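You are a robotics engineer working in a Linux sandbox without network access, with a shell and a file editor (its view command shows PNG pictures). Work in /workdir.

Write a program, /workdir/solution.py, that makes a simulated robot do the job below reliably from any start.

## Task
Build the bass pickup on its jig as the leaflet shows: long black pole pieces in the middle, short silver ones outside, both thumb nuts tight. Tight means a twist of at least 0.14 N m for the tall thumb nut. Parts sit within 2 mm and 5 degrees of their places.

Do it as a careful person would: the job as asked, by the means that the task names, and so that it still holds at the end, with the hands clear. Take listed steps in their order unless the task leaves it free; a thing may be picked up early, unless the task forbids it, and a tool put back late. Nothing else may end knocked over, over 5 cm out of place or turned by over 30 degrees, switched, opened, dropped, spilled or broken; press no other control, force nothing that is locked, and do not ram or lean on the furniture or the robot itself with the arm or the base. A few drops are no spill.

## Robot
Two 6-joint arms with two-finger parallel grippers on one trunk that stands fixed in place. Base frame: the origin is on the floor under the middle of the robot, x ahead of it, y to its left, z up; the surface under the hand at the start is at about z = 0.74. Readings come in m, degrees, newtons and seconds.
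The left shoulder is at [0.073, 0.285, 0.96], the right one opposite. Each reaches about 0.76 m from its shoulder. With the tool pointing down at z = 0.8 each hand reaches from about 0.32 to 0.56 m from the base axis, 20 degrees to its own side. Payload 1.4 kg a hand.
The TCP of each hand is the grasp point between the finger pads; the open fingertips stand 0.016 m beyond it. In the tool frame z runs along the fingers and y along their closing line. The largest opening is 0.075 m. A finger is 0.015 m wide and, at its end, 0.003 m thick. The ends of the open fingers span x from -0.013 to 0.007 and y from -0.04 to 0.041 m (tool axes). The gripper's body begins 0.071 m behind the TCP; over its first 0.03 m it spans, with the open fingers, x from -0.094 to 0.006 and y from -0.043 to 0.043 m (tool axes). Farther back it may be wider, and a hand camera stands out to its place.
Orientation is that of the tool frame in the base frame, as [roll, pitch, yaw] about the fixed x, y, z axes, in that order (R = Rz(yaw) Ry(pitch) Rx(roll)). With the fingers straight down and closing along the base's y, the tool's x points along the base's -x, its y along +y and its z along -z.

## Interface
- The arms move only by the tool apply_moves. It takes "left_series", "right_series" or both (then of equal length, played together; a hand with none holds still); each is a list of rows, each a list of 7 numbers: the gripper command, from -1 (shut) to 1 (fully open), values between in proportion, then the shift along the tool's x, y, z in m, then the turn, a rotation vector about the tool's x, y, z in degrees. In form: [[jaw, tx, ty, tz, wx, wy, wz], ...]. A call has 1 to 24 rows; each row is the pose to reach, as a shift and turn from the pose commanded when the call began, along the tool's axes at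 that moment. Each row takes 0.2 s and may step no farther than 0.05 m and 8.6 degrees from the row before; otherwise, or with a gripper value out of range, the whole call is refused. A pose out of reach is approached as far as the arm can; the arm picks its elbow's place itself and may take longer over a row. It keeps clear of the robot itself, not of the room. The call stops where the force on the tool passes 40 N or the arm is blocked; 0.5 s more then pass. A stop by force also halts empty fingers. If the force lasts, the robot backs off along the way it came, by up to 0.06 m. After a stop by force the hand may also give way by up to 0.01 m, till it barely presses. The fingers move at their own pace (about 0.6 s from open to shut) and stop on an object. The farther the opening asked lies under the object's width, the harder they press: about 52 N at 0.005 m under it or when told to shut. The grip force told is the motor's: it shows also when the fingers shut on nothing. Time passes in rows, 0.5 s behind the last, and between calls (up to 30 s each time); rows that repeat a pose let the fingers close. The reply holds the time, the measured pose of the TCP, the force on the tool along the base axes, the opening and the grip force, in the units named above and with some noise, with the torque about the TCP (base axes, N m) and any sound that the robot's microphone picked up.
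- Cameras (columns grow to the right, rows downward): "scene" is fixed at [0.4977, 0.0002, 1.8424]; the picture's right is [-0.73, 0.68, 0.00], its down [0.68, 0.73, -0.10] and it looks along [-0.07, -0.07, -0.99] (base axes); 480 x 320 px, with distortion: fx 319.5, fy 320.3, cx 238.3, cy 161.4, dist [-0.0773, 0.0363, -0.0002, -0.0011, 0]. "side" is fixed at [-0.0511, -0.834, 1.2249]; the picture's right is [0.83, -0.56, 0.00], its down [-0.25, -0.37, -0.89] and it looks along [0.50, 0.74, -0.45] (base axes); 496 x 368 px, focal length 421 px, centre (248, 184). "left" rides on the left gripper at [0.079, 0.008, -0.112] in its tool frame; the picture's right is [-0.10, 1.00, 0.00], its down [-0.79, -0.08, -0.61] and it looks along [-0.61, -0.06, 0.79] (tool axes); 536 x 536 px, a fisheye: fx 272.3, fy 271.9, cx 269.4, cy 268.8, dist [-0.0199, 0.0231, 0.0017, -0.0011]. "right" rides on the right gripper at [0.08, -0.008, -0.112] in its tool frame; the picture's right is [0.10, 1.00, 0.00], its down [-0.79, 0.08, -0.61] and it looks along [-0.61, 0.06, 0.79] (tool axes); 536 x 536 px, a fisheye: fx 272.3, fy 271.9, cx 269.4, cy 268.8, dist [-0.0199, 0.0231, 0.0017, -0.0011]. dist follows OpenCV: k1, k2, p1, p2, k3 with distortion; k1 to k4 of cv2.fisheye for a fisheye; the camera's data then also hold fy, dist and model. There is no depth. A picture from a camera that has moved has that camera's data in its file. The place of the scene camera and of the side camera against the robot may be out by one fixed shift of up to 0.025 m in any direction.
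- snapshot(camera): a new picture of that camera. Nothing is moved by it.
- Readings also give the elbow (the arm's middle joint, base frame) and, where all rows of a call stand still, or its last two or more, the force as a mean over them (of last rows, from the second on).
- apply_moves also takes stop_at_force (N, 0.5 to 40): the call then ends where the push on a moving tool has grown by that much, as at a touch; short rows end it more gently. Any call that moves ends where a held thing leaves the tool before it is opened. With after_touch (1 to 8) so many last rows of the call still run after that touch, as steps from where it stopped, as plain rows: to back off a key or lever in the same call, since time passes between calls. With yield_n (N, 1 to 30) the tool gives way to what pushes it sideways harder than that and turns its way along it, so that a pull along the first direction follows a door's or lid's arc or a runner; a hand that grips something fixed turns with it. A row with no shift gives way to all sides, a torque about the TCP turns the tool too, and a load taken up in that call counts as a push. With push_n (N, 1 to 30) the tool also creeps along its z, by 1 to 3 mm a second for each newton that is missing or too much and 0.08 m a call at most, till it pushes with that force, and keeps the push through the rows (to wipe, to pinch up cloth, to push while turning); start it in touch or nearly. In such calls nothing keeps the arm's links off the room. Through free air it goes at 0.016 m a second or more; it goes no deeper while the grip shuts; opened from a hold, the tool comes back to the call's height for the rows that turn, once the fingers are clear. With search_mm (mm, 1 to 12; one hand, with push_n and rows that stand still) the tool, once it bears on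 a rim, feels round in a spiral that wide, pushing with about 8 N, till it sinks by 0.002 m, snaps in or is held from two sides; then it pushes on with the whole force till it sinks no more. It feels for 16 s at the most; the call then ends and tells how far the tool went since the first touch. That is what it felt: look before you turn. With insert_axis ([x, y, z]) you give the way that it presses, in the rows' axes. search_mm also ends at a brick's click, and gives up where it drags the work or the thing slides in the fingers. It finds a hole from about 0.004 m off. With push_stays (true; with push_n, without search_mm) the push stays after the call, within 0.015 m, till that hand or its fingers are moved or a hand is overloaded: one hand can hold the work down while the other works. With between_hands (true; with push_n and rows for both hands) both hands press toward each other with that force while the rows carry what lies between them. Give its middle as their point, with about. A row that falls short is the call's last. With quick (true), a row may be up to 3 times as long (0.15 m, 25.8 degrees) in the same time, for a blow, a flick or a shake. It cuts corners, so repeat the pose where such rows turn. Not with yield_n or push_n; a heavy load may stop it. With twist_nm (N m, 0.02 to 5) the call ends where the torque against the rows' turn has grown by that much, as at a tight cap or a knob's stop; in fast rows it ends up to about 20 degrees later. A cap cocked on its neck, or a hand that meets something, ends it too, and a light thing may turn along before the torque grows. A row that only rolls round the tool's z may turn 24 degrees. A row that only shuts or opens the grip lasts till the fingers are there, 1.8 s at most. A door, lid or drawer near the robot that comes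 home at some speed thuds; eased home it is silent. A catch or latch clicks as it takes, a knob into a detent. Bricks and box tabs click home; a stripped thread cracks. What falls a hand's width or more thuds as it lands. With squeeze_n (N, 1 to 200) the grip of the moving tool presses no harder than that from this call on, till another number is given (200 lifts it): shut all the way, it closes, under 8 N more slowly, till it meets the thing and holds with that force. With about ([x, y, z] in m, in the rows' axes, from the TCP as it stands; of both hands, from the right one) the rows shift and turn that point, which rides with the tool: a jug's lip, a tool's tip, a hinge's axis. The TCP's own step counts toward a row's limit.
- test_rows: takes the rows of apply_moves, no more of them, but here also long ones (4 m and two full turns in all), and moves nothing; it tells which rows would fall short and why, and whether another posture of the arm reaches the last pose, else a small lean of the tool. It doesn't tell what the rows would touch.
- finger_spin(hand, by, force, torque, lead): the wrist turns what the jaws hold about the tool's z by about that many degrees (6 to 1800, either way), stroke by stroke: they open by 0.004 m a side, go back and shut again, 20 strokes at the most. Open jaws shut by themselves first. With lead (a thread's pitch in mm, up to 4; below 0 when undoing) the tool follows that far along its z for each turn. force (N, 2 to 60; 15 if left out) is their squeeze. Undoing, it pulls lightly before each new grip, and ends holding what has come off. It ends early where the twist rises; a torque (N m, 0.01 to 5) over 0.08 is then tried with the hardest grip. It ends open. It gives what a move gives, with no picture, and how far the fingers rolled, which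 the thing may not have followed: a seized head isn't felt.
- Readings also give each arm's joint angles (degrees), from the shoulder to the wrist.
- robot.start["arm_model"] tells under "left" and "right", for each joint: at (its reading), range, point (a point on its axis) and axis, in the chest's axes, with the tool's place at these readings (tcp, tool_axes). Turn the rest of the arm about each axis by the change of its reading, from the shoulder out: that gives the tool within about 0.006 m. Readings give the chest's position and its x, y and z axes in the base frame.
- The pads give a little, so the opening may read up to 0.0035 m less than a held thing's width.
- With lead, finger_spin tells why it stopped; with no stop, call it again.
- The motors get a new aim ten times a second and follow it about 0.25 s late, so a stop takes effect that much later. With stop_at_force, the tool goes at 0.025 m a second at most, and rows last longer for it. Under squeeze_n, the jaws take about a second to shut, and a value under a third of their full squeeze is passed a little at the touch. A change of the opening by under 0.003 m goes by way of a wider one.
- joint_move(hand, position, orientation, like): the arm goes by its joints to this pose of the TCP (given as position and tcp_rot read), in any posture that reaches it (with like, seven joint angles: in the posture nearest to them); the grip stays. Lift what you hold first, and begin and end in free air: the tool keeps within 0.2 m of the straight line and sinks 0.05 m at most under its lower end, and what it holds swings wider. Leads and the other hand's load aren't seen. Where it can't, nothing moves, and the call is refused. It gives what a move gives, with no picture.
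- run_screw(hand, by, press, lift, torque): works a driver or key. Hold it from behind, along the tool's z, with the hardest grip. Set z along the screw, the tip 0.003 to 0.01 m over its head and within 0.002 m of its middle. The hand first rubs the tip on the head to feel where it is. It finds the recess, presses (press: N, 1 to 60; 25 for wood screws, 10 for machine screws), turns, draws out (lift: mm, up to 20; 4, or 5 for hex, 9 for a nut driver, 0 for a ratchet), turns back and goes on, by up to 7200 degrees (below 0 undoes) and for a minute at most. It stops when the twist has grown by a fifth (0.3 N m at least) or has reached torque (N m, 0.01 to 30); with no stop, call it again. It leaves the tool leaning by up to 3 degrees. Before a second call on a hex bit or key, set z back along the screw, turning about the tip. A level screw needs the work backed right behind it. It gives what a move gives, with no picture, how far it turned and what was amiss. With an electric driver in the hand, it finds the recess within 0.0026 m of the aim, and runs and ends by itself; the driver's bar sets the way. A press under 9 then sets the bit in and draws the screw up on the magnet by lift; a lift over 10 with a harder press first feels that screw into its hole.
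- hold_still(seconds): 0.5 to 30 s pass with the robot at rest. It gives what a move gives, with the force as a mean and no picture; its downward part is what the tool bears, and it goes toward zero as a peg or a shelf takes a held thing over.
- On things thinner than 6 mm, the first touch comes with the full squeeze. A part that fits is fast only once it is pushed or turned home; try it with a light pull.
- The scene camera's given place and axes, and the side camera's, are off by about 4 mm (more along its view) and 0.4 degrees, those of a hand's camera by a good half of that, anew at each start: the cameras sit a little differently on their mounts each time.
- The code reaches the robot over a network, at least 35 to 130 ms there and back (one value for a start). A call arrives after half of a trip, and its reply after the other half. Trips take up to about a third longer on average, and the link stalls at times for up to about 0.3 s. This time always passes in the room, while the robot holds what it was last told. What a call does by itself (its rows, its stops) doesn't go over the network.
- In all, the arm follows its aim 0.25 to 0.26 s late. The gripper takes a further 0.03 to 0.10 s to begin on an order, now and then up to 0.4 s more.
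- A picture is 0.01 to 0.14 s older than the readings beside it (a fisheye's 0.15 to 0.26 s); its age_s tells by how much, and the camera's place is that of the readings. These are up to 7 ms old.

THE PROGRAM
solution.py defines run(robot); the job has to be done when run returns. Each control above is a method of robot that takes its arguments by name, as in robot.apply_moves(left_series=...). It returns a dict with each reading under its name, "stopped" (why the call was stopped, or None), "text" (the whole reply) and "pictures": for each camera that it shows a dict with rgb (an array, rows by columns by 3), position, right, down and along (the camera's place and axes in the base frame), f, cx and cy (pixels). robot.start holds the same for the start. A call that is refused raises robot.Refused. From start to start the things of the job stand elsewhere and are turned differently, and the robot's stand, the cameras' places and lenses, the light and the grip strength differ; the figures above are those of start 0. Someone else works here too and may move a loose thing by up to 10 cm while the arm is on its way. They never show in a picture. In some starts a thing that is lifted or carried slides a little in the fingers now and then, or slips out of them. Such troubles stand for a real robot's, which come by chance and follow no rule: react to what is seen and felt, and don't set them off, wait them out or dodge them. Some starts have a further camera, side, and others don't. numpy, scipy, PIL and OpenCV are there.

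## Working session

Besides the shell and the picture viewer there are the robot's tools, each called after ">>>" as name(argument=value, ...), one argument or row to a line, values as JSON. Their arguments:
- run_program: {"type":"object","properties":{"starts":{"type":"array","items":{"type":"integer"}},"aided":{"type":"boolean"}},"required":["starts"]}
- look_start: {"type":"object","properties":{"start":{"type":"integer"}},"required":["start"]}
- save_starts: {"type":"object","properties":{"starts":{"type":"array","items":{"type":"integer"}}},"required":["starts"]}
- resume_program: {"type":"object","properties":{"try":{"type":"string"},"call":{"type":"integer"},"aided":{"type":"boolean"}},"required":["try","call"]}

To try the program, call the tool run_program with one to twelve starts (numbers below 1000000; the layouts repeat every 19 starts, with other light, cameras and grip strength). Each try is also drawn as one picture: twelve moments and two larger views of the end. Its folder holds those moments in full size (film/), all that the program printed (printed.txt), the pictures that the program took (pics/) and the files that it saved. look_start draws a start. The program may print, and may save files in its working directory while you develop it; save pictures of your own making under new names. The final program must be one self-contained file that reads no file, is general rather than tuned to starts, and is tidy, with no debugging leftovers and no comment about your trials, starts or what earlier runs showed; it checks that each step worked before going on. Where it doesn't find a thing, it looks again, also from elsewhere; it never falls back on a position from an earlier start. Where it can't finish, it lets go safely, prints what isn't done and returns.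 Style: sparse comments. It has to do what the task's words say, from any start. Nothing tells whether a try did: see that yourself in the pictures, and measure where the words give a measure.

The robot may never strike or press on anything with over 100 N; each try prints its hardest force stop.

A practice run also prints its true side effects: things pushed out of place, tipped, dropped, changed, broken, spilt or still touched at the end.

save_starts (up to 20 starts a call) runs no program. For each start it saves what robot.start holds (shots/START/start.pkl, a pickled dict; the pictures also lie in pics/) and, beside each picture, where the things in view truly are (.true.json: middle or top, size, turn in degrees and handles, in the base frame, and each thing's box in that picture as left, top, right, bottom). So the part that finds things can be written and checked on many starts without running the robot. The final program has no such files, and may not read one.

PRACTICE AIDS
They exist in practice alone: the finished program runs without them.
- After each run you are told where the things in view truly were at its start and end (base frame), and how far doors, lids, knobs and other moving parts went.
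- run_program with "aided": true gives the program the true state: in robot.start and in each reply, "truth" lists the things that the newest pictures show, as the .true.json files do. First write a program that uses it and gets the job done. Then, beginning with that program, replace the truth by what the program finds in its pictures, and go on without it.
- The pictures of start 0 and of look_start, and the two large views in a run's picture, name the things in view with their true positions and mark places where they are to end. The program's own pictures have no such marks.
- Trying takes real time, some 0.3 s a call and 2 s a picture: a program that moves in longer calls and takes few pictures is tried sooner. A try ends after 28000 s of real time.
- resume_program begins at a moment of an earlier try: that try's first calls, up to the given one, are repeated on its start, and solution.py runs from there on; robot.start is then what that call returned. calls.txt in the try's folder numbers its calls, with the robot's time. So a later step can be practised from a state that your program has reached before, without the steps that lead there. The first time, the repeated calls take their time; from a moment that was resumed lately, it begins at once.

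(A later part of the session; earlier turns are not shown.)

```bash
cd /workdir; cat src/a_geom.py src/b_shape.py
```

```text
"""Builds the two-coil bass pickup on its jig."""
import collections
import itertools

import cv2
import numpy as np
from scipy.spatial import ConvexHull
from scipy.spatial.transform import Rotation

cv2.setNumThreads(1)
MM = 0.001
DEG = np.pi / 180
TABLE = 0.74
UP = np.array([0.0, 0.0, 1.0])
UNITS = np.array([MM] * 3 + [DEG] * 3)
SIDE = {"left": -1, "right": 1}


# ---------------------------------------------------------------- frames

def turn(vector):
    return cv2.Rodrigues(np.asarray(vector, float))[0]


def turn_of(R):
    return Rotation.from_matrix(R[:3, :3]).as_rotvec()


def rot(axis, degrees):
    return turn(np.eye(3)["xyz".index(axis)] * degrees * DEG)


def frame(p=(0, 0, 0), R=None):
    T = np.eye(4)
    T[:3, 3] = p
    if R is not None:
        T[:3, :3] = R
    return T


def inv(T):
    R = T[:3, :3].T
    return frame(-R @ T[:3, 3], R)


def apply(T, points):
    return np.asarray(points, float) @ T[:3, :3].T + T[:3, 3]


def twist(x):
    return frame(x[:3], turn(x[3:]))


def untwist(T):
    return np.r_[T[:3, 3], turn_of(T)]


def adjoint(T):
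    A = np.zeros((6, 6))
    A[:3, :3] = A[3:, 3:] = T[:3, :3]
    A[:3, 3:] = np.cross(T[:3, 3], T[:3, :3].T).T
    return A


def shifted(T, by):
    return frame(T[:3, 3] + by, T[:3, :3])


def raised(T, mm):
    return shifted(T, UP * mm * MM)


def place(x=0.0, y=0.0, z=0.0, yaw=0.0):
    """A level frame from mm and degrees."""
    return frame(np.array([x, y, z]) * MM, rot("z", yaw))


def levelled(T, z):
    return frame((*T[:2, 3], z), rot("z", yaw_of(T)))


def yaw_of(T):
    return np.arctan2(T[1, 0], T[0, 0]) / DEG


def tilt_of(T):
    return np.arccos(np.clip(T[2, 2], -1, 1)) / DEG


def wrap(degrees, period=360):
    return (degrees + period / 2) % period - period / 2


def norm(v):
    return float(np.linalg.norm(v))


def unit(v):
    return v / (np.linalg.norm(v, axis=-1, keepdims=True) + 1e-12)


def sigmas(*values):
    """Covariance of a pose from six standard deviations in mm and degrees."""
    return np.diag((np.array(values, float) * UNITS) ** 2)


def spread(xy, z, tilt, yaw):
    return sigmas(xy, xy, z, tilt, tilt, yaw)
# ---------------------------------------------------------------- shapes

class Slab:
    """An upright prism with rounded corners and round holes, given in mm."""

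    def __init__(self, length, width, corner, bottom, top, at=(0, 0), holes=(), tone="", rims="tb"):
        self.half = np.array([length, width]) * MM / 2
        self.r = min(corner * MM, *self.half)
        self.z0, self.z1 = bottom * MM, top * MM
        self.at = np.array(at, float) * MM
        self.holes = [(np.array(h[:2]) * MM, h[2] * MM / 2) for h in holes]
        self.tone, self.rims = tone, rims

    def distance(self, xy, holes=True):
        q = np.abs(xy - self.at) - (self.half - self.r)
        d = np.hypot(np.maximum(q[..., 0], 0), np.maximum(q[..., 1], 0))
        d += np.minimum(np.maximum(q[..., 0], q[..., 1]), 0) - self.r
        for c, r in self.holes if holes else ():
            d = np.maximum(d, r - np.hypot(xy[..., 0] - c[0], xy[..., 1] - c[1]))
        return d

    def outline(self, step):
        """Runs of points with their outward normals."""
        core = self.half - self.r
        for k, sign in itertools.product((0, 1), (1, -1)):
            count = int(round(2 * core[1 - k] / step))
            if count:
                n = np.eye(2)[k] * sign
                along = ((np.arange(count) + 0.5) / count * 2 - 1) * core[1 - k]
                yield self.at + n * self.half + np.outer(along, np.eye(2)[1 - k]), np.tile(n, (count, 1))
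        arcs = [(self.at + core * s, self.r, s, 1) for s in QUADRANTS if self.r > 0]
        arcs += [(c, r, s, -1) for c, r in self.holes for s in QUADRANTS]
        for c, r, s, out in arcs:
            count = max(2, int(round(r * np.pi / 2 / step * 1.5)))
            a = (np.arange(count) + 0.5) / count * np.pi / 2
            n = np.c_[np.cos(a), np.sin(a)] * s
            yield c + r * n, n * out

    def flanks(self, eye):
        """Upright edges that show from the eye."""
        core = self.half - self.r
        for s in QUADRANTS:
            c = self.at + core * s
            d = eye[:2] - c
            if self.r == 0:
                if (d * s).max() > 0:
                    yield c, s / np.sqrt(2)
            elif norm(d) > self.r:
                for side in (1, -1):
                    a = np.arctan2(d[1], d[0]) + side * np.arccos(self.r / norm(d))
                    n = np.array([np.cos(a), np.sin(a)])
                    if (n * s).min() >= 0:
                        yield c + self.r * n, n

    def blocks(self, points, eye, grow=0.0):
        d = eye - points
        d[np.abs(d) < 1e-9] = 1e-9
        a = (np.r_[self.at - self.half, self.z0] - grow - points) / d
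        b = (np.r_[self.at + self.half, self.z1] + grow - points) / d
        near = np.maximum(np.minimum(a, b).max(1), 0)
        far = np.minimum(np.maximum(a, b).min(1), 1)
        hit = near < far
        if hit.any():
            t = near[hit, None] + (far - near)[hit, None] * np.linspace(0.02, 0.98, 9)
            xy = points[hit, None, :2] + t[..., None] * d[hit, None, :2]
            hit[hit] = self.distance(xy).min(1) < grow
        return hit


QUADRANTS = [np.array(s, float) for s in itertools.product((1, -1), repeat=2)]


def disc(diameter, bottom, top, at=(0, 0), **more):
    return Slab(diameter, diameter, diameter, bottom, top, at, **more)


def mirrored(x, y):
    return sorted({(sx * x, sy * y) for sx in (1, -1) for sy in (1, -1)})


class Shape:
    """A part made of slabs: origin under its middle, x along it, z up."""

    def __init__(self, slabs, step=1.5):
        self.slabs, self.step = slabs, step * MM
        self.high = np.max([np.r_[s.at + s.half, s.z1] for s in slabs], 0)
        self.middle = np.array([0, 0, self.high[2] / 2])
        self.radius = norm(self.high - self.middle)
        rows = []
        for slab in slabs:
            for xy, n in slab.outline(self.step):
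                for rim, z, up in (("t", slab.z1, 1), ("b", slab.z0, -1)):
                    if rim not in slab.rims:
                        continue
                    keep = np.ones(len(xy), bool)
                    for other in slabs:
                        if other is not slab and other.z0 < z - up * 1e-5 < other.z1:
                            keep &= other.distance(xy + n * 1e-4, holes=False) > 0
                    one = np.ones(len(xy))
                    rows.append(np.c_[xy, z * one, n, 0 * one, up * one][keep])
        self.rims = np.vstack(rows)

    def edges(self, eye):
        """Points, tangents and outward directions of the edges that show from the eye."""
        p, n, up = self.rims[:, :3], self.rims[:, 3:6], self.rims[:, 6]
        facing = (((eye - p) * n).sum(1) > 0) | ((eye[2] - p[:, 2]) * up > 0)
        rows = [np.c_[p, np.cross(UP, n), n + np.outer(up, UP)][facing]]
        for slab in self.slabs:
            count = int((slab.z1 - slab.z0) / self.step * 1.5)
            if count > 1:
                z = slab.z0 + (np.arange(count) + 0.5) / count * (slab.z1 - slab.z0)
                for xy, out in slab.flanks(eye):
                    row = np.tile(np.r_[xy, 0, UP, out, 0], (count, 1))
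                    row[:, 2] = z
                    rows.append(row)
        rows = np.vstack(rows)
        rows = rows[~self.blocks(rows[:, :3] + rows[:, 6:9] * 0.12 * MM, eye)]
        return rows[:, :3], rows[:, 3:6], rows[:, 6:9]

    def blocks(self, points, eye, grow=0.0):
        hidden = np.zeros(len(points), bool)
        for slab in self.slabs:
            hidden |= slab.blocks(points, eye, grow)
        return hidden



    def clearance(self, points):
        """How far the points are from the part, if they come down from above."""
        return np.min([np.maximum(s.distance(points[..., :2], holes=False), points[..., 2] - s.z1)
                       for s in self.slabs], 0)


class Jaws:
    """The fingers and the gripper's body in the tool frame, as the hand's camera sees them."""
    middle, radius = np.zeros(3), 1.0

    def __init__(self, width):
        inner, tip, kink, corner = (6.5, 0, 15.2), (6.5, 2.6, 15.2), (6.5, 7.35, -11.45), (6.45, 20.2, -42)
        heel, back = (-10.84, -0.23, 8), (-54.9, 2.78, -40)
        waist = [kink, (6.5, 0, -11.45), (-22, 0, -11.45), (-15, 7.35, -11.45)]
        blocks = [waist + [inner, tip, heel, (-1, 0, 15.2), (-1, 1.5, 15.2)],
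                  waist + [corner, back, (6.5, 4, -56), (6.5, 27, -56), (-60, 0, -56), (-60, 20, -56)]]
        lines = [(tip, kink, 0.1, 0.9, 16), (kink, corner, 0.08, 0.85, 24), (inner, tip, 0.3, 0.7, 3),
                 (heel, back, 0.1, 0.8, 30)]
        self.hulls = [ConvexHull(np.array(list(itertools.product((-94, 6), (-47, 47), (-56, -200)))) * MM).equations]
        rows = []
        for side in (1, -1):
            def put(p):
                return (np.array(p, float) * MM + [0, width / 2, 0]) * [1, side, 1]
            for a, b, start, end, count in lines:
                a, b = put(a), put(b)
                rows.append(np.c_[a + np.outer(np.linspace(start, end, count), b - a), np.tile(unit(b - a), (count, 1))])
            self.hulls += [ConvexHull(put(block)).equations for block in blocks]
        self.rows = np.vstack(rows)

    def edges(self, eye):
        return self.rows[:, :3], self.rows[:, 3:], np.zeros((len(self.rows), 3))

    def blocks(self, points, eye, grow=0.0):
        hidden = np.zeros(len(points), bool)
        for planes in self.hulls:
            a, b = points @ planes[:, :3].T + planes[:, 3] - grow, planes[:, :3] @ eye + planes[:, 3] - grow
            t = a / np.where(np.abs(a - b) < 1e-12, 1e-12, a - b)
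            hidden |= np.where(a > 0, np.where(b > 0, 2, t), 0).max(1) < np.where(b > 0, t, 1).min(1)
        return hidden


# ---------------------------------------------------------------- the parts

def bores(places, diameter):
    return [(*p, diameter) for p in places]


STUDS, PINS = mirrored(60, 0), mirrored(39.5, 16)
INNER, OUTER = mirrored(9.5, 16), mirrored(28.5, 16)
RACK_HOLES = mirrored(15, 17) + mirrored(45, 17)
COIL_HOLES = bores(mirrored(9.5, 0) + mirrored(28.5, 0), 10)
JIG_TOP, STUD_TOP, PLATE_TOP, PIN_TOP = 18.1, 32.9, 1.6, 19.0


def pole(length):
    return Shape([disc(9.5, 1, length - 1, rims=""), disc(8.9, 0.6, length - 0.6)], 1.0)


SHAPES = {
    "jig": Shape([Slab(184.1, 79.8, 0, 0, JIG_TOP)] + [disc(4.8, JIG_TOP, STUD_TOP, p) for p in STUDS]
                 + [disc(6.8, JIG_TOP, 19.2, p, rims="t") for p in mirrored(82, 29.8)], 2.0),
    "tray": Shape([Slab(130, 170.4, 0, 0, 5.4)]
                  + [Slab(4.7, 21.7, 0, 5.4, 14, (x, 63.6)) for x in (-45, -20, 20, 45)]
                  + [Slab(5.7, w, 0, 5.4, 14, (x, y)) for x in (-25, 25) for y, w in ((20.6, 23.6), (-39.7, 49.8))], 2.5),
    "rack": Shape([Slab(121.8, 61.9, 4, 5, 12.1, holes=bores(RACK_HOLES, 10.6), rims="t"),
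                   Slab(121.8, 61.9, 0, 0, 5, rims="b")], 2.0),
    "plate": Shape([Slab(98, 59, 4.2, 0, PLATE_TOP), Slab(137, 17.1, 6.1, 0, PLATE_TOP, holes=bores(STUDS, 5.5))]
                   + [disc(2.5, PLATE_TOP, PIN_TOP, p) for p in PINS]
                   + [Slab(6, 1.5, 0, PLATE_TOP, 4.8, p) for p in mirrored(19, 11.7)]),
    "spacer": Shape([Slab(48, 8, 0, 0, 5.9, holes=bores(mirrored(16, 0), 3.3))], 1.0),
    "bar": Shape([Slab(69, 21, 0, 0, 6)], 1.2),
    "coil": Shape([Slab(90, 20.7, 9.1, 11.4, 12.6, holes=COIL_HOLES + bores(mirrored(39.5, 0), 3.6), rims="t"),
                   Slab(88, 18.7, 9.1, 1.2, 11.4, holes=COIL_HOLES, rims=""), Slab(90, 20.7, 9.1, 0, 1.2, rims="b")]),
    "long pole": pole(28),
    "short pole": pole(25),
    "shell": Shape([Slab(98.1, 59.1, 4.2, 0, 21.5, holes=bores(INNER + OUTER, 10.4)),
                    Slab(137, 17.1, 6.2, 0, 3, holes=bores(STUDS, 5.5))]),
    "nut": Shape([disc(11.5, 0, 19), disc(20, 19, 28.5)], 1.2),
}
```

```bash
cd /workdir; cat src/c_view.py src/d_world.py
```

```text
# ---------------------------------------------------------------- pictures

class View:
    """A picture with its lens; T is the camera's pose in the room."""

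    def __init__(self, picture):
        self.rgb = np.asarray(picture["rgb"], np.float32)
        self.focal = np.array([picture["f"], picture.get("fy", picture["f"])])
        self.centre = np.array([picture["cx"], picture["cy"]])
        self.dist = np.r_[picture.get("dist", []), np.zeros(5)]
        self.fisheye = picture.get("model") == "fisheye"
        u, _, vt = np.linalg.svd(np.array([picture["right"], picture["down"], picture["along"]], float).T)
        self.T = frame(picture["position"], u @ vt)
        self.slopes = {}

    def lens(self, p):
        x, y, z, k = p[..., 0], p[..., 1], p[..., 2], self.dist
        if self.fisheye:
            r = np.hypot(x, y) + 1e-12
            a = np.arctan2(r, z)
            s = a * a
            scale = a * (1 + s * (k[0] + s * (k[1] + s * (k[2] + s * k[3])))) / r
            return np.stack([x * scale, y * scale], -1) * self.focal + self.centre
        z = np.maximum(z, 1e-3)
        x, y = x / z, y / z
        s = x * x + y * y
        scale = 1 + s * (k[0] + s * (k[1] + s * k[4]))
        u = x * scale + 2 * k[2] * x * y + k[3] * (s + 2 * x * x)
        v = y * scale + 2 * k[3] * x * y + k[2] * (s + 2 * y * y)
        return np.stack([u, v], -1) * self.focal + self.centre

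    def pixels(self, points):
        return self.lens(apply(inv(self.T), points))

    def within(self, uv, border=4):
        rows, cols = self.rgb.shape[:2]
        ok = (uv >= border).all(-1) & (uv[..., 0] < cols - 1 - border) & (uv[..., 1] < rows - 1 - border)
        if self.fisheye:
            ok &= np.linalg.norm(uv - self.centre, axis=-1) < 1.1 * self.focal[0] - border
        return ok

    def sample(self, uv, image=None, how=cv2.INTER_CUBIC):
        image = self.rgb if image is None else image
        return cv2.remap(image, np.ascontiguousarray(uv, np.float32), None, how, borderMode=cv2.BORDER_REPLICATE)

    def slope(self, blur):
        """The colour gradient's tensor, scaled so that all clear edges count alike."""
        if blur not in self.slopes:
            image = cv2.GaussianBlur(np.sqrt(self.rgb + 8), (0, 0), blur)
            gx, gy = (cv2.Sobel(image, -1, *d, ksize=1) for d in ((1, 0), (0, 1)))
            xx, xy, yy = (cv2.transform(a * b, np.ones((1, 3))) for a, b in ((gx, gx), (gx, gy), (gy, gy)))
            self.slopes[blur] = np.dstack([xx, xy, yy]) / (xx + yy + (0.9 / blur) ** 2)[..., None]
        return self.slopes[blur]


class Outline:
    """The edge points of a shape that a picture can show, in the shape's own frame."""

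    def __init__(self, view, shape, pose, screens=()):
        """pose takes the shape to the camera; screens are (shape, pose in the camera) that may hide it."""
        self.view = view
        p, t, out = shape.edges(inv(pose)[:3, 3])
        probe = apply(pose, p + out * 0.12 * MM)
        keep = view.within(view.lens(probe))
        for other, T in screens:
            back = inv(T)
            keep[keep] = ~other.blocks(apply(back, probe[keep]), back[:3, 3], 0.8 * MM * isinstance(other, Jaws))
        self.p, self.t = p[keep], t[keep]

    def project(self, pose):
        """Pixels, their normals, and how the pixels move with a twist of the shape."""
        p, e = apply(pose, self.p), 1e-5
        uv = self.view.lens(p)
        by_shift = np.stack([self.view.lens(p + e * pose[:3, k]) - uv for k in range(3)], -1) / e
        by_turn = np.cross(self.p[:, None, :], by_shift)
        t = unit(np.einsum("nij,nj->ni", by_shift, self.t))
        return uv, np.c_[t[:, 1], -t[:, 0]], np.concatenate([by_shift, by_turn], -1)

    def reach(self, pose, cov):
        """How many pixels the edges may be off."""
        J = self.project(pose)[2]
        return np.sqrt(np.einsum("nia,ab,nib->", J, cov, J) / len(J))

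    def search(self, pose, cov, tries):
        """The pose within cov whose edges lie best on the picture's, by narrowing random search."""
        uv, n, J = self.project(pose)
        pick = RNG.permutation(len(uv))[:220]
        uv, n, J = uv[pick], n[pick], J[pick]
        weights = np.c_[n[:, 0] ** 2, 2 * n[:, 0] * n[:, 1], n[:, 1] ** 2].astype(np.float32)
        root = np.linalg.cholesky(cov)
        J = J @ root
        reach, axes = np.linalg.eigh(np.einsum("nia,nib->ab", J, J) / len(uv))
        reach = np.sqrt(np.maximum(reach, 1e-9))
        J = (J @ axes).reshape(-1, 6).T.astype(np.float32)
        x = RNG.normal(size=(tries, 6)) * 1.2
        x[0] = 0
        for blur in (3.0, 3.0, 2.0, 2.0, 1.2, 1.2, 1.2):
            if blur > 1.2 and reach[-1] < blur:
                continue
            at = uv.astype(np.float32) + (x.astype(np.float32) @ J).reshape(len(x), -1, 2)
            score = np.einsum("hnk,nk->h", self.view.sample(at, self.view.slope(blur), cv2.INTER_LINEAR), weights)
            score = score / len(uv) - 0.004 * (x ** 2).sum(1)
            best = x[np.argsort(-score)[:int(tries / 100 * blur)]]
            noise = RNG.normal(size=(tries // 3, 6)) * np.minimum(0.5 * blur / reach, 0.6)
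            x = np.vstack([best, best[RNG.integers(len(best), size=len(noise))] + noise])
        return pose @ twist(root @ axes @ x[0])

    def profiles(self, uv, n, reach):
        """Offsets along the normals and the sharp edges' strength at each."""
        s = np.arange(-reach - 0.5, reach + 0.51, 0.25)
        line = uv[:, None] + s[None, :, None] * n[:, None]
        t = np.c_[-n[:, 1], n[:, 0]][:, None]
        colour = sum(self.view.sample(line + k * t) for k in (-0.8, 0, 0.8)) / 3
        step = np.linalg.norm(colour[:, 4:] - colour[:, :-4], axis=-1)
        return s[2:-2], step / np.sqrt(colour[:, 2:-2].mean(-1).clip(0) + 30)

    def peaks(self, uv, n, reach):
        s, g = self.profiles(uv, n, reach)
        a, b, c = g[:, :-2], g[:, 1:-1], g[:, 2:]
        top = (b > a) & (b >= c)
        where = s[1:-1] + 0.125 * (a - c) / np.where(top, a - 2 * b + c, -1)
        strength = np.where(top, b * b / (b * b + 1.0), 0) * (b / (g.max(1, keepdims=True) + 1e-6)) ** 0.5
        order = np.argsort(-strength, 1)[:, :3]
        return np.take_along_axis(where, order, 1), np.take_along_axis(strength, order, 1)

    def refine(self, pose, prior, cov, widths):
        """Draws the edges onto the picture's. Gives the pose, its covariance and each point's weight."""
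        uv, n, J = self.project(pose)
        J = np.einsum("ni,nia->na", n, J)
        where, strength = self.peaks(uv, n, 2 * widths[0])
        info, offset, x = np.linalg.inv(cov), untwist(inv(prior) @ pose), np.zeros(6)
        rows = np.arange(len(uv))
        for width in np.repeat(widths, 2):
            w = strength * np.exp(-0.5 * ((where - (J @ x)[:, None]) / width) ** 2)
            k = w.argmax(1)
            w, target = w[rows, k], where[rows, k]
            A = J.T * w / EDGE_NOISE ** 2
            x = np.linalg.solve(A @ J + info, A @ target - info @ offset)
        self.weight, self.miss = w, target - J @ x
        return pose @ twist(x), np.linalg.inv(A @ J + info), w


EDGE_NOISE = 1.0
RNG = np.random.default_rng(0)


Match = collections.namedtuple("Match", "pose cov quality outline")


def fit(view, shape, prior, cov, screens=(), tries=1200):
    """The shape's pose in the camera, its covariance, and the share of its edges that were found."""
    pose = prior
    for stage in range(4):
        outline = Outline(view, shape, pose, screens)
        if len(outline.p) < 12:
            return Match(prior, cov, 0.0, outline)
        if stage < 2:
            reach = outline.reach(pose, cov)
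            if reach > (1.0, 6.0)[stage]:
                pose = outline.search(pose, cov * (1, 3 / reach)[stage] ** 2, int(tries * np.clip(reach / 5, 0.4, 4)))
        else:
            pose, after, weight = outline.refine(pose, prior, cov, ((2, 1.4, 1, 0.7, 0.5), (1, 0.7, 0.5, 0.4))[stage - 2])
    return Match(pose, after, float(weight.mean()), outline)


# ---------------------------------------------------------------- what is known

STATES = 300
PICTURE_ERROR = spread(0.06, 0.06, 0.05, 0.04)


class Pose:
    """A frame, and how it changes with the errors of all that is estimated."""

    def __init__(self, T, H):
        self.T, self.H = T, H

    def __matmul__(self, other):
        if isinstance(other, Pose):
            return Pose(self.T @ other.T, adjoint(inv(other.T)) @ self.H + other.H)
        return Pose(self.T @ other, adjoint(inv(other)) @ self.H)

    def inv(self):
        return Pose(inv(self.T), -adjoint(self.T) @ self.H)


def known(T):
    return Pose(T, np.zeros((6, STATES)))


class World:
    """One Kalman filter over the arms' errors, the cameras' mounts and the things' poses."""

    def __init__(self):
        self.P = np.zeros((STATES, STATES))
        self.owners, self.things, self.used = [], [], 0

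    def allot(self, owner, cov):
        at = slice(self.used, self.used + len(cov))
        self.used = at.stop
        self.P[at, at] = cov
        self.owners.append(owner)
        return at

    def cov(self, pose):
        return pose.H @ self.P @ pose.H.T

    def learn(self, pose, before, T, after):
        """The pose, so far known within before, is found to be T within after."""
        gain = np.linalg.solve(before, pose.H @ self.P).T
        change = gain @ untwist(inv(pose.T) @ T)
        self.P -= gain @ (before - after) @ gain.T
        self.P = (self.P + self.P.T) / 2
        for owner in self.owners:
            owner.correct(change[owner.at])

    def assume(self, pose, T, cov):
        before = self.cov(pose) + PICTURE_ERROR * 0.01
        gain = before @ np.linalg.inv(before + cov)
        self.learn(pose, before, pose.T @ twist(gain @ untwist(inv(pose.T) @ T)), before - gain @ before)

    def all(self, *kinds):
        return [t for t in self.things if t.kind in kinds]

    def screens(self, camera, thing, T):
        """What may hide the thing at T in the camera."""
        back, centre = inv(camera.T), apply(T, thing.shape.middle)
        found = []
        for other in self.things:
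            U = back @ other.T
            c = apply(U, other.shape.middle)
            if other is not thing and not other.lost and (
                    norm(unit(c) - unit(centre)) < 1.3 * (other.shape.radius / norm(c) + thing.shape.radius / norm(centre))):
                found.append((other.shape, U))
        return found

    def match(self, view, thing, slack=0.0):
        seen = view.camera().inv() @ thing.pose
        before = self.cov(seen) + PICTURE_ERROR + slack
        screens = view.screens + self.screens(view.camera(), thing, seen.T)
        return seen, before, fit(view, thing.shape, seen.T, before, screens)

    def observe(self, view, thing, *slacks, least=0.35):
        """Corrects the estimate by the thing's edges; the slacks say how it may have moved. Gives the quality."""
        seen, before, best = self.match(view, thing)
        taken = None
        for slack in slacks:
            if best.quality < 0.72:
                wider = self.match(view, thing, slack)
                if wider[2].quality > max(best.quality + 0.06, least):
                    (seen, before, best), taken = wider, slack
        if best.quality < least:
            return best.quality
        if taken is not None:
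            thing.loosen(taken)
        if (np.abs(untwist(inv(seen.T) @ best.pose)) > np.array([3, 3, 3, 1.5, 1.5, 1.5]) * UNITS).any():
            self.learn(seen, before, best.pose, before)
            seen = view.camera().inv() @ thing.pose
            before = self.cov(seen) + PICTURE_ERROR
            pose, after, _ = best.outline.refine(best.pose, seen.T, before, (0.7, 0.5, 0.4))
            best = best._replace(pose=pose, cov=after)
        self.learn(seen, before, best.pose, best.cov)
        return best.quality


class Frame:
    """An estimated frame, in the room or in a hand."""

    def __init__(self, world, T, cov):
        self.world, self.local, self.hand = world, T, None
        self.at = world.allot(self, cov)

    def correct(self, change):
        self.local = self.local @ twist(change)

    @property
    def pose(self):
        own = known(self.local)
        own.H[:, self.at] = np.eye(6)
        return self.hand.pose @ own if self.hand else own

    @property
    def T(self):
        return self.hand.T @ self.local if self.hand else self.local

    def loosen(self, cov):
        self.world.P[self.at, self.at] += cov

    def put(self, pose, cov, hand=None):
        """From now on it is at this pose, give or take cov, and moves with the hand."""
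        P = self.world.P
        pose = hand.pose.inv() @ pose if hand else pose
        across = pose.H @ P
        own = across @ pose.H.T + cov
        P[self.at], P[:, self.at] = across, across.T
        P[self.at, self.at] = own
        self.local, self.hand = pose.T, hand


class Thing(Frame):
    def __init__(self, world, kind, T, cov):
        super().__init__(world, T, cov)
        self.kind, self.shape = kind, SHAPES[kind]
        self.seat, self.lost = None, False
        world.things.append(self)

    @property
    def centre(self):
        return apply(self.T, self.shape.middle)
```

```bash
cd /workdir; cat src/e_arm.py src/f_plan.py
```

```text
# ---------------------------------------------------------------- the arms

LOWEST = np.array([-148, -88, 30, -88, 2, -118.0])
HIGHEST = np.array([173, 118, 175, 88, 178, 118.0])
WRIST = np.array([[0, 0, 1.0], [0, 1, 0], [-1, 0, 0]])
LINKS = [(0.02, 0, 0), (0, 0, 0.264), (0.245, 0, 0.06), (0.074, 0, 0), (0, 0, 0), (0.1663, 0, -0.044)]
BACKLASH = np.array([0.16, 0.04, 0.02, 0.02, 0.08, 0.1])
FRICTION = np.array([0.4, 1.0, 0.9, 0.6, 0.5, 0.6])
NUDGE_ERROR = np.array([0.06, 0.1, 0.15, 0.08, 0.08, 0.1])
SUBSETS = np.array(list(itertools.product((0, 1), repeat=6)), float)


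def shoulder(side):
    return np.array([0.06, -0.3 * side, 0.96])


def forward(side, q):
    """The tool's frame, and its twist for a degree of each joint."""
    axes = np.array([(0, 0, side), (0, 1, 0), (0, 1, 0), (0, 1, 0), (0, 0, -side), (side, 0, 0)], float)
    R, p, lines = np.eye(3), shoulder(side), []
    for axis, angle, link in zip(axes, q - np.array([0, 0, 90, 0, 90, 0]), LINKS):
        lines.append(np.r_[p, R @ axis])
        R = R @ turn(axis * angle * DEG)
        p = p + R @ link
    R, lines = R @ WRIST, np.array(lines)
    return frame(p, R), np.c_[np.cross(lines[:, 3:], p - lines[:, :3]) @ R, lines[:, 3:] @ R].T * DEG


def inverse(side, T):
    """Joint angles for one or many tool frames. Out of reach, the elbow comes out straight."""
    R = T[..., :3, :3]
    w = T[..., :3, 3] - R @ [0.044, 0, 0.1663] - shoulder(side)
    a = np.arctan2(w[..., 1], w[..., 0])
    c, s = np.cos(a)[..., None], np.sin(a)[..., None]
    M = R @ WRIST.T
    ahead, across = c * M[..., 0, :] + s * M[..., 1, :], c * M[..., 1, :] - s * M[..., 0, :]
    pitch = np.arctan2(-M[..., 2, 0], ahead[..., 0])
    x, z = np.hypot(w[..., 0], w[..., 1]) - 0.02 - 0.074 * np.cos(pitch), w[..., 2] + 0.074 * np.sin(pitch)
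    d, upper, lower = np.hypot(x, z), 0.264, np.hypot(0.245, 0.06)
    lift = np.pi / 2 - np.arctan2(z, x) - np.arccos(np.clip((upper ** 2 + d * d - lower ** 2) / (2 * upper * d), -1, 1))
    elbow = np.arccos(np.clip((d * d - upper ** 2 - lower ** 2) / (2 * upper * lower), -1, 1)) + np.arctan2(0.06, 0.245)
    return np.stack([side * a, lift, elbow, pitch - lift - elbow + np.pi / 2,
                     np.pi / 2 - side * np.arcsin(np.clip(across[..., 0], -1, 1)),
                     side * np.arctan2(-across[..., 2], across[..., 1])], -1) / DEG


def downward(yaw, pitch=0.0):
    """Fingers down, closing level, their tips leaning toward the yaw by the pitch."""
    return rot("z", yaw) @ rot("y", 180 - pitch)


def read_pose(reply, name):
    return frame(reply[name + "_position"], Rotation.from_euler("xyz", reply[name + "_tcp_rot"], degrees=True).as_matrix())


class Stuck(Exception):
    pass


class Arm:
    """Moves in true places; its joint readings are off by errors that the world's filter follows."""

    def __init__(self, robot, world, name):
        self.robot, self.world, self.name, self.side = robot, world, name, SIDE[name]
        self.error = np.zeros(18)  # offset, give under load and backlash of each joint
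        self.at = world.allot(self, np.diag(np.r_[1.5, 1.3, 1.5, 2.2, 2.2, 2.2, 0.01, 2, 3, 4, 4, 3, BACKLASH] ** 2))
        self.friction = np.array([FRICTION, FRICTION])
        self.q, self.held, self.opening = None, None, 0.075
        self.take(robot.start)
        self.sent = self.q.copy()
        view = View(robot.start["pictures"][name])
        self.mount = Frame(world, inv(read_pose(robot.start, name)) @ view.T, spread(2.3, 2.3, 0.15, 0.15))
        self.mount.hand = self

    def correct(self, change):
        self.error += change
        self.bias = self.by_error @ self.error
        self.T, self.J = forward(self.side, self.q + self.bias)

    @property
    def pose(self):
        pose = known(self.T)
        pose.H[:, self.at] = self.J @ self.by_error
        return pose

    def load(self, q):
        T, J = forward(self.side, q)
        return T[2, :3] @ (J[:3] + np.cross(J[3:].T, [0, 0, -0.1]).T) / DEG

    def take(self, reply):
        self.reply, self.width = reply, reply[self.name + "_gripper_width"]
        q = np.array(reply[self.name + "_joint angles"], float)[[0, 1, 3, 4, 5, 6]]
        T, J = forward(self.side, q)
        weight = 1 / (np.array([0.1] * 3 + [0.04] * 3) * UNITS)
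        A = J * weight[:, None]
        q += np.linalg.solve(A.T @ A + np.eye(6) / 0.04 ** 2, A.T @ (untwist(inv(T) @ read_pose(reply, self.name)) * weight))
        if self.q is not None:
            moved, P, i = q - self.q, self.world.P, np.arange(self.at.start, self.at.stop)
            self.error[12:] = np.clip(self.error[12:] - moved * (np.abs(moved) > 0.06), -BACKLASH, BACKLASH)
            keep = np.where(np.abs(moved) > 2 * BACKLASH + 0.1, 0, 0.8)
            P[i[12:]] *= keep[:, None]
            P[:, i[12:]] *= keep
            P[i[12:], i[12:]] += (0.3 * BACKLASH + 0.02) ** 2
            P[i[:6], i[:6]] += 0.006 ** 2 * (np.abs(moved) + np.abs(moved).mean())
        self.q = q
        self.by_error = np.c_[np.eye(6), np.diag(self.load(q)), np.eye(6)]
        self.correct(0.0)

    def angles(self, T):
        """The joint readings at which the tool truly is at T."""
        q = inverse(self.side, T)
        return q - self.error[:6] - self.error[6:12] * self.load(q)

    def margin(self, T):
        q = inverse(self.side, T) - self.error[:6]
        return np.minimum(q - LOWEST, HIGHEST - q).min(-1)

    def play(self, rows, opening=None, **options):
        """Sends joint angles, a row for each."""
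        self.opening = self.opening if opening is None else opening
        jaw = float(np.clip(self.opening / 0.0375 - 1, -1, 1))
        for i in range(0, len(rows), 24):
            part = np.clip(rows[i:i + 24], LOWEST - [0, 0, 12, 0, 0, 0], HIGHEST)
            back = inv(forward(self.side, self.sent)[0])
            series = [[jaw, *map(float, untwist(back @ forward(self.side, q)[0]) / np.array([1] * 3 + [DEG] * 3))] for q in part]
            reply = self.robot.apply_moves(**{self.name + "_series": series}, **options)
            self.sent = part[-1]
            self.take(reply)
            if reply["stopped"]:
                self.sent = self.q.copy()
                raise Stuck(reply["stopped"])

    def steps(self, waypoints, speed=1.0):
        """Rows that lead through the waypoints, in steps that the robot takes."""
        way = np.array([self.sent, *waypoints])
        way = np.vstack([np.linspace(a, b, int(np.abs(b - a).max() / 3) + 2)[:-1] for a, b in zip(way, way[1:])] + [way[-1]])
        frames = [forward(self.side, q)[0] for q in way]
        x = np.array([untwist(inv(a) @ b) for a, b in zip(frames, frames[1:])])
        cost = np.maximum(np.linalg.norm(x[:, :3], axis=1) / 0.042, np.linalg.norm(x[:, 3:], axis=1) / (8 * DEG)) / speed
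        done = np.r_[0, np.cumsum(cost + 1e-9)]
        at = np.linspace(0, done[-1], int(done[-1]) + 2)[1:]
        return np.stack([np.interp(at, done, way[:, j]) for j in range(6)], 1)

    def drag(self, direction):
        """How far the command has to lead for the joints to move."""
        return np.where(direction > 0, self.friction[0], -self.friction[1]) * (direction != 0)

    def go(self, *frames, speed=1.0, opening=None):
        """Through the frames by the joints, leading each joint by its friction."""
        goals = [self.angles(T) for T in frames]
        rows = self.steps(goals, speed)
        last = goals[-1] - (goals[-2] if len(goals) > 1 else self.q)
        direction = np.sign(last) * (np.abs(last) > 0.3)
        lead = goals[-1] + self.drag(direction) * 0.85
        self.play([*rows[:-1], goals[-1], lead, lead, goals[-1]], opening)
        self.adapt(direction * (np.abs(last) > 2), goals[-1] - self.q, 0.3)

    def adapt(self, direction, short, rate):
        for k, sign in enumerate((1, -1)):
            change = np.clip(sign * short, -0.5, 0.5) * rate * (direction == sign)
            self.friction[k] = np.clip(self.friction[k] + change, 0.3 * FRICTION, 2.5 * FRICTION)

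    def line(self, T, speed=0.5, opening=None):
        x = untwist(inv(self.T) @ T)
        count = int(norm(x[:3]) / 0.015) + 1
        self.go(*[self.T @ twist(x * (i + 1) / count) for i in range(count)], speed=speed, opening=opening)

    def nudge(self, change):
        """Small joint moves: a short kick frees a joint from its friction for a moment."""
        direction = np.sign(change)
        change = change + (direction * BACKLASH + self.error[12:]).clip(-2 * BACKLASH, 2 * BACKLASH) * (direction != 0)
        goal, drag, far = self.q + change, self.drag(direction), np.abs(change) > 0.55
        kick = np.where(far, goal + 0.85 * drag, self.q + drag + 2.5 * change)
        rows = [*self.steps([np.where(far, kick, self.q)])] * int(far.any())
        self.play([*rows, kick, goal, goal])
        self.adapt(direction * ~far, goal - self.q, 0.6)

    def best_nudge(self, miss, by_joint):
        """The joint moves that leave the least error, given that each moved joint lands a little off."""
        A = by_joint[None] * SUBSETS[:, None, :]
        size = (by_joint ** 2).sum(0)
        change = np.linalg.solve(A.transpose(0, 2, 1) @ A + np.diag(0.003 * size + 1e-6), (miss @ A)[..., None])[..., 0]
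        left = ((change @ by_joint.T - miss) ** 2).sum(1)
        scatter = SUBSETS * NUDGE_ERROR ** 2 + np.minimum(0.35 * np.abs(change), 0.2) ** 2
        k = np.argmin(left + 0.6 * scatter @ size)
        return change[k] * SUBSETS[k]

    def settle(self, T, tolerance, tries=6):
        """Nudges the tool to T, within tolerances in mm and degrees along the room's axes."""
        for _ in range(tries):
            weigh = np.kron(np.eye(2), self.T[:3, :3]) / (np.array(tolerance) * UNITS)[:, None]
            miss = weigh @ untwist(inv(self.T) @ T)
            change = self.best_nudge(miss, weigh @ self.J)
            if np.abs(miss).max() < 1 or not change.any():
                return
            self.nudge(change)

    def grip(self, opening, **options):
        self.play([self.sent] * 2, opening, **options)

    def view(self, picture=None):
        view = View(picture or self.robot.snapshot(camera=self.name)["pictures"][self.name])
        view.camera = lambda: self.mount.pose
        view.screens = [(Jaws(self.width), inv(self.mount.local))]
        return view

    def find_mount(self, view):
        """The fingers in the picture tell where the camera sits on the hand."""
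        seen = self.mount.pose.inv() @ self.pose
        before = self.world.cov(seen) + spread(0.25, 0.25, 0.05, 0.05)
        best = fit(view, Jaws(self.width), seen.T, before, tries=3000)
        if best.quality > 0.6:
            self.world.learn(seen, before, best.pose, best.cov)
        return best.quality > 0.6


# ---------------------------------------------------------------- grips

PAD = np.array([2.5, 0, 12]) * MM
FINGERTIP = np.array([(6.5, 0, 15.5), (-1, 0, 15.5)]) * MM
TRAVEL = 0.87
ROUND = tuple(range(0, 360, 15))

# The fingers' ways of closing on a part, its width there, and how high over its underside the fingertips stay.
Style = collections.namedtuple("Style", "yaws width tip")
STYLES = {
    "plate": [Style((0, 180), 59, 0.0)],
    "spacer": [Style((90, 270), 48, 0.8), Style((0, 180), 8, 0.8)],
    "bar": [Style((0, 180), 21, 1.0)],
    "coil": [Style((0, 180), 20.7, 1.5)],
    "long pole": [Style(ROUND, 9.5, 18.5)],
    "short pole": [Style(ROUND, 9.5, 16.0)],
    "shell": [Style((0, 180), 59.1, 7.0)],
    "nut": [Style(ROUND, 20, 21.0)],
}
Grip = collections.namedtuple("Grip", "cost arm style pitch yaw opening")


def grip_frame(style, yaw, pitch):
    """The tool in the part's frame."""
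    R = downward(yaw, pitch)
    rise = ((PAD - FINGERTIP) @ R[2]).max()
    return frame(UP * (style.tip * MM + rise) - R @ PAD, R)


def hand_points(opening):
    """Points on the hand in the tool frame, and the room that each needs."""
    points = []
    for z, back, thick in ((15.5, -1, 2.6), (10, -3.5, 3.6), (4, -7, 4.6), (-4, -13, 6), (-12, -21, 7.4),
                           (-26, -36, 13.5), (-42, -55, 20), (-56, -70, 27)):
        for share, side in itertools.product(np.linspace(0, 1, 3 if z > -10 else 6), (1, -1)):
            for y in (0, thick + (2.6 - thick) * share * 0.7):
                points.append((6.5 + (back - 6.5) * share, side * (opening / 2 + y), z, max(0, 4 - z) * 0.08))
    points += [(x, y, z, 6) for x in np.linspace(-94, 6, 6) for y in np.linspace(-47, 47, 6) for z in (-60, -100)]
    points += [(x, y, -112, 6) for x in (25, 45) for y in (-12, 12)] + [(80, y, -112, 20) for y in (-8, 8)]
    points = np.array(points) * MM
    return points[:, :3], points[:, 3]


def room_for(points, need, things):
    """The least clearance of points in the room, in mm."""
    room = 0.02
    for thing in things:
        local = apply(inv(thing.T), points)
        near = np.linalg.norm(local - thing.shape.middle, axis=1) < thing.shape.radius + 0.04
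        if near.any():
            room = min(room, (thing.shape.clearance(local[near]) - need[near]).min())
    return min(room, (points[:, 2] - TABLE - need)[need > 0].min()) / MM


def strain(margin):
    return (np.maximum(0, 18 - margin) / 12) ** 2


def best_grip(world, arm, thing, style, pitch, T, seated=False):
    """The best way for this hand to hold the thing at T with this pitch, or None."""
    tools = np.array([T @ grip_frame(style, yaw, pitch) for yaw in style.yaws])
    high = tools.copy()
    high[:, 2, 3] += 0.035
    margins = np.minimum(arm.margin(tools), arm.margin(high))
    others = [t for t in world.things if t is not thing and not t.lost and not t.hand]
    best = None
    for k in np.argsort(-margins):
        if margins[k] < 1 or best and strain(margins[k]) > best.cost:
            break
        for gap in (2.5,) if seated else (7, 4.5, 3):
            opening = min(style.width + 2 * gap, 75)
            points, need = hand_points(opening)
            points = apply(tools[k], points)
            beside = need > 0 if style.tip < 2 else need >= 0
            room = min(room_for(points[beside], need[beside], others), room_for(points + UP * 2 * MM, need, others))
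            cost = strain(margins[k]) + (max(0, 4 - room) / 3) ** 2 + (0 if seated else (7 - gap) / 5)
            if room > 0.5 and (not best or cost < best.cost):
                best = Grip(cost, arm, style, pitch, style.yaws[k], opening * MM)
            if room > 4:
                break
    return best


def direct_way(world, arms, thing, T, goal, seated=True):
    """The best pair of grips that takes the thing from T to the goal without letting go, or None."""
    best = None
    for pitch in (5, 10, 0, 15, -5, 20, -10, 25, -15, 30, 35, 40, 45):
        lean = ((pitch - 5) / 20) ** 2
        for arm, style in itertools.product(arms, STYLES[thing.kind]):
            if best and lean > best[0]:
                continue
            put = best_grip(world, arm, thing, style, pitch, goal, seated)
            take = put and best_grip(world, arm, thing, style, pitch, T)
            if take and (not best or lean + take.cost + put.cost < best[0]):
                best = lean + take.cost + put.cost, take, put
    return best
```

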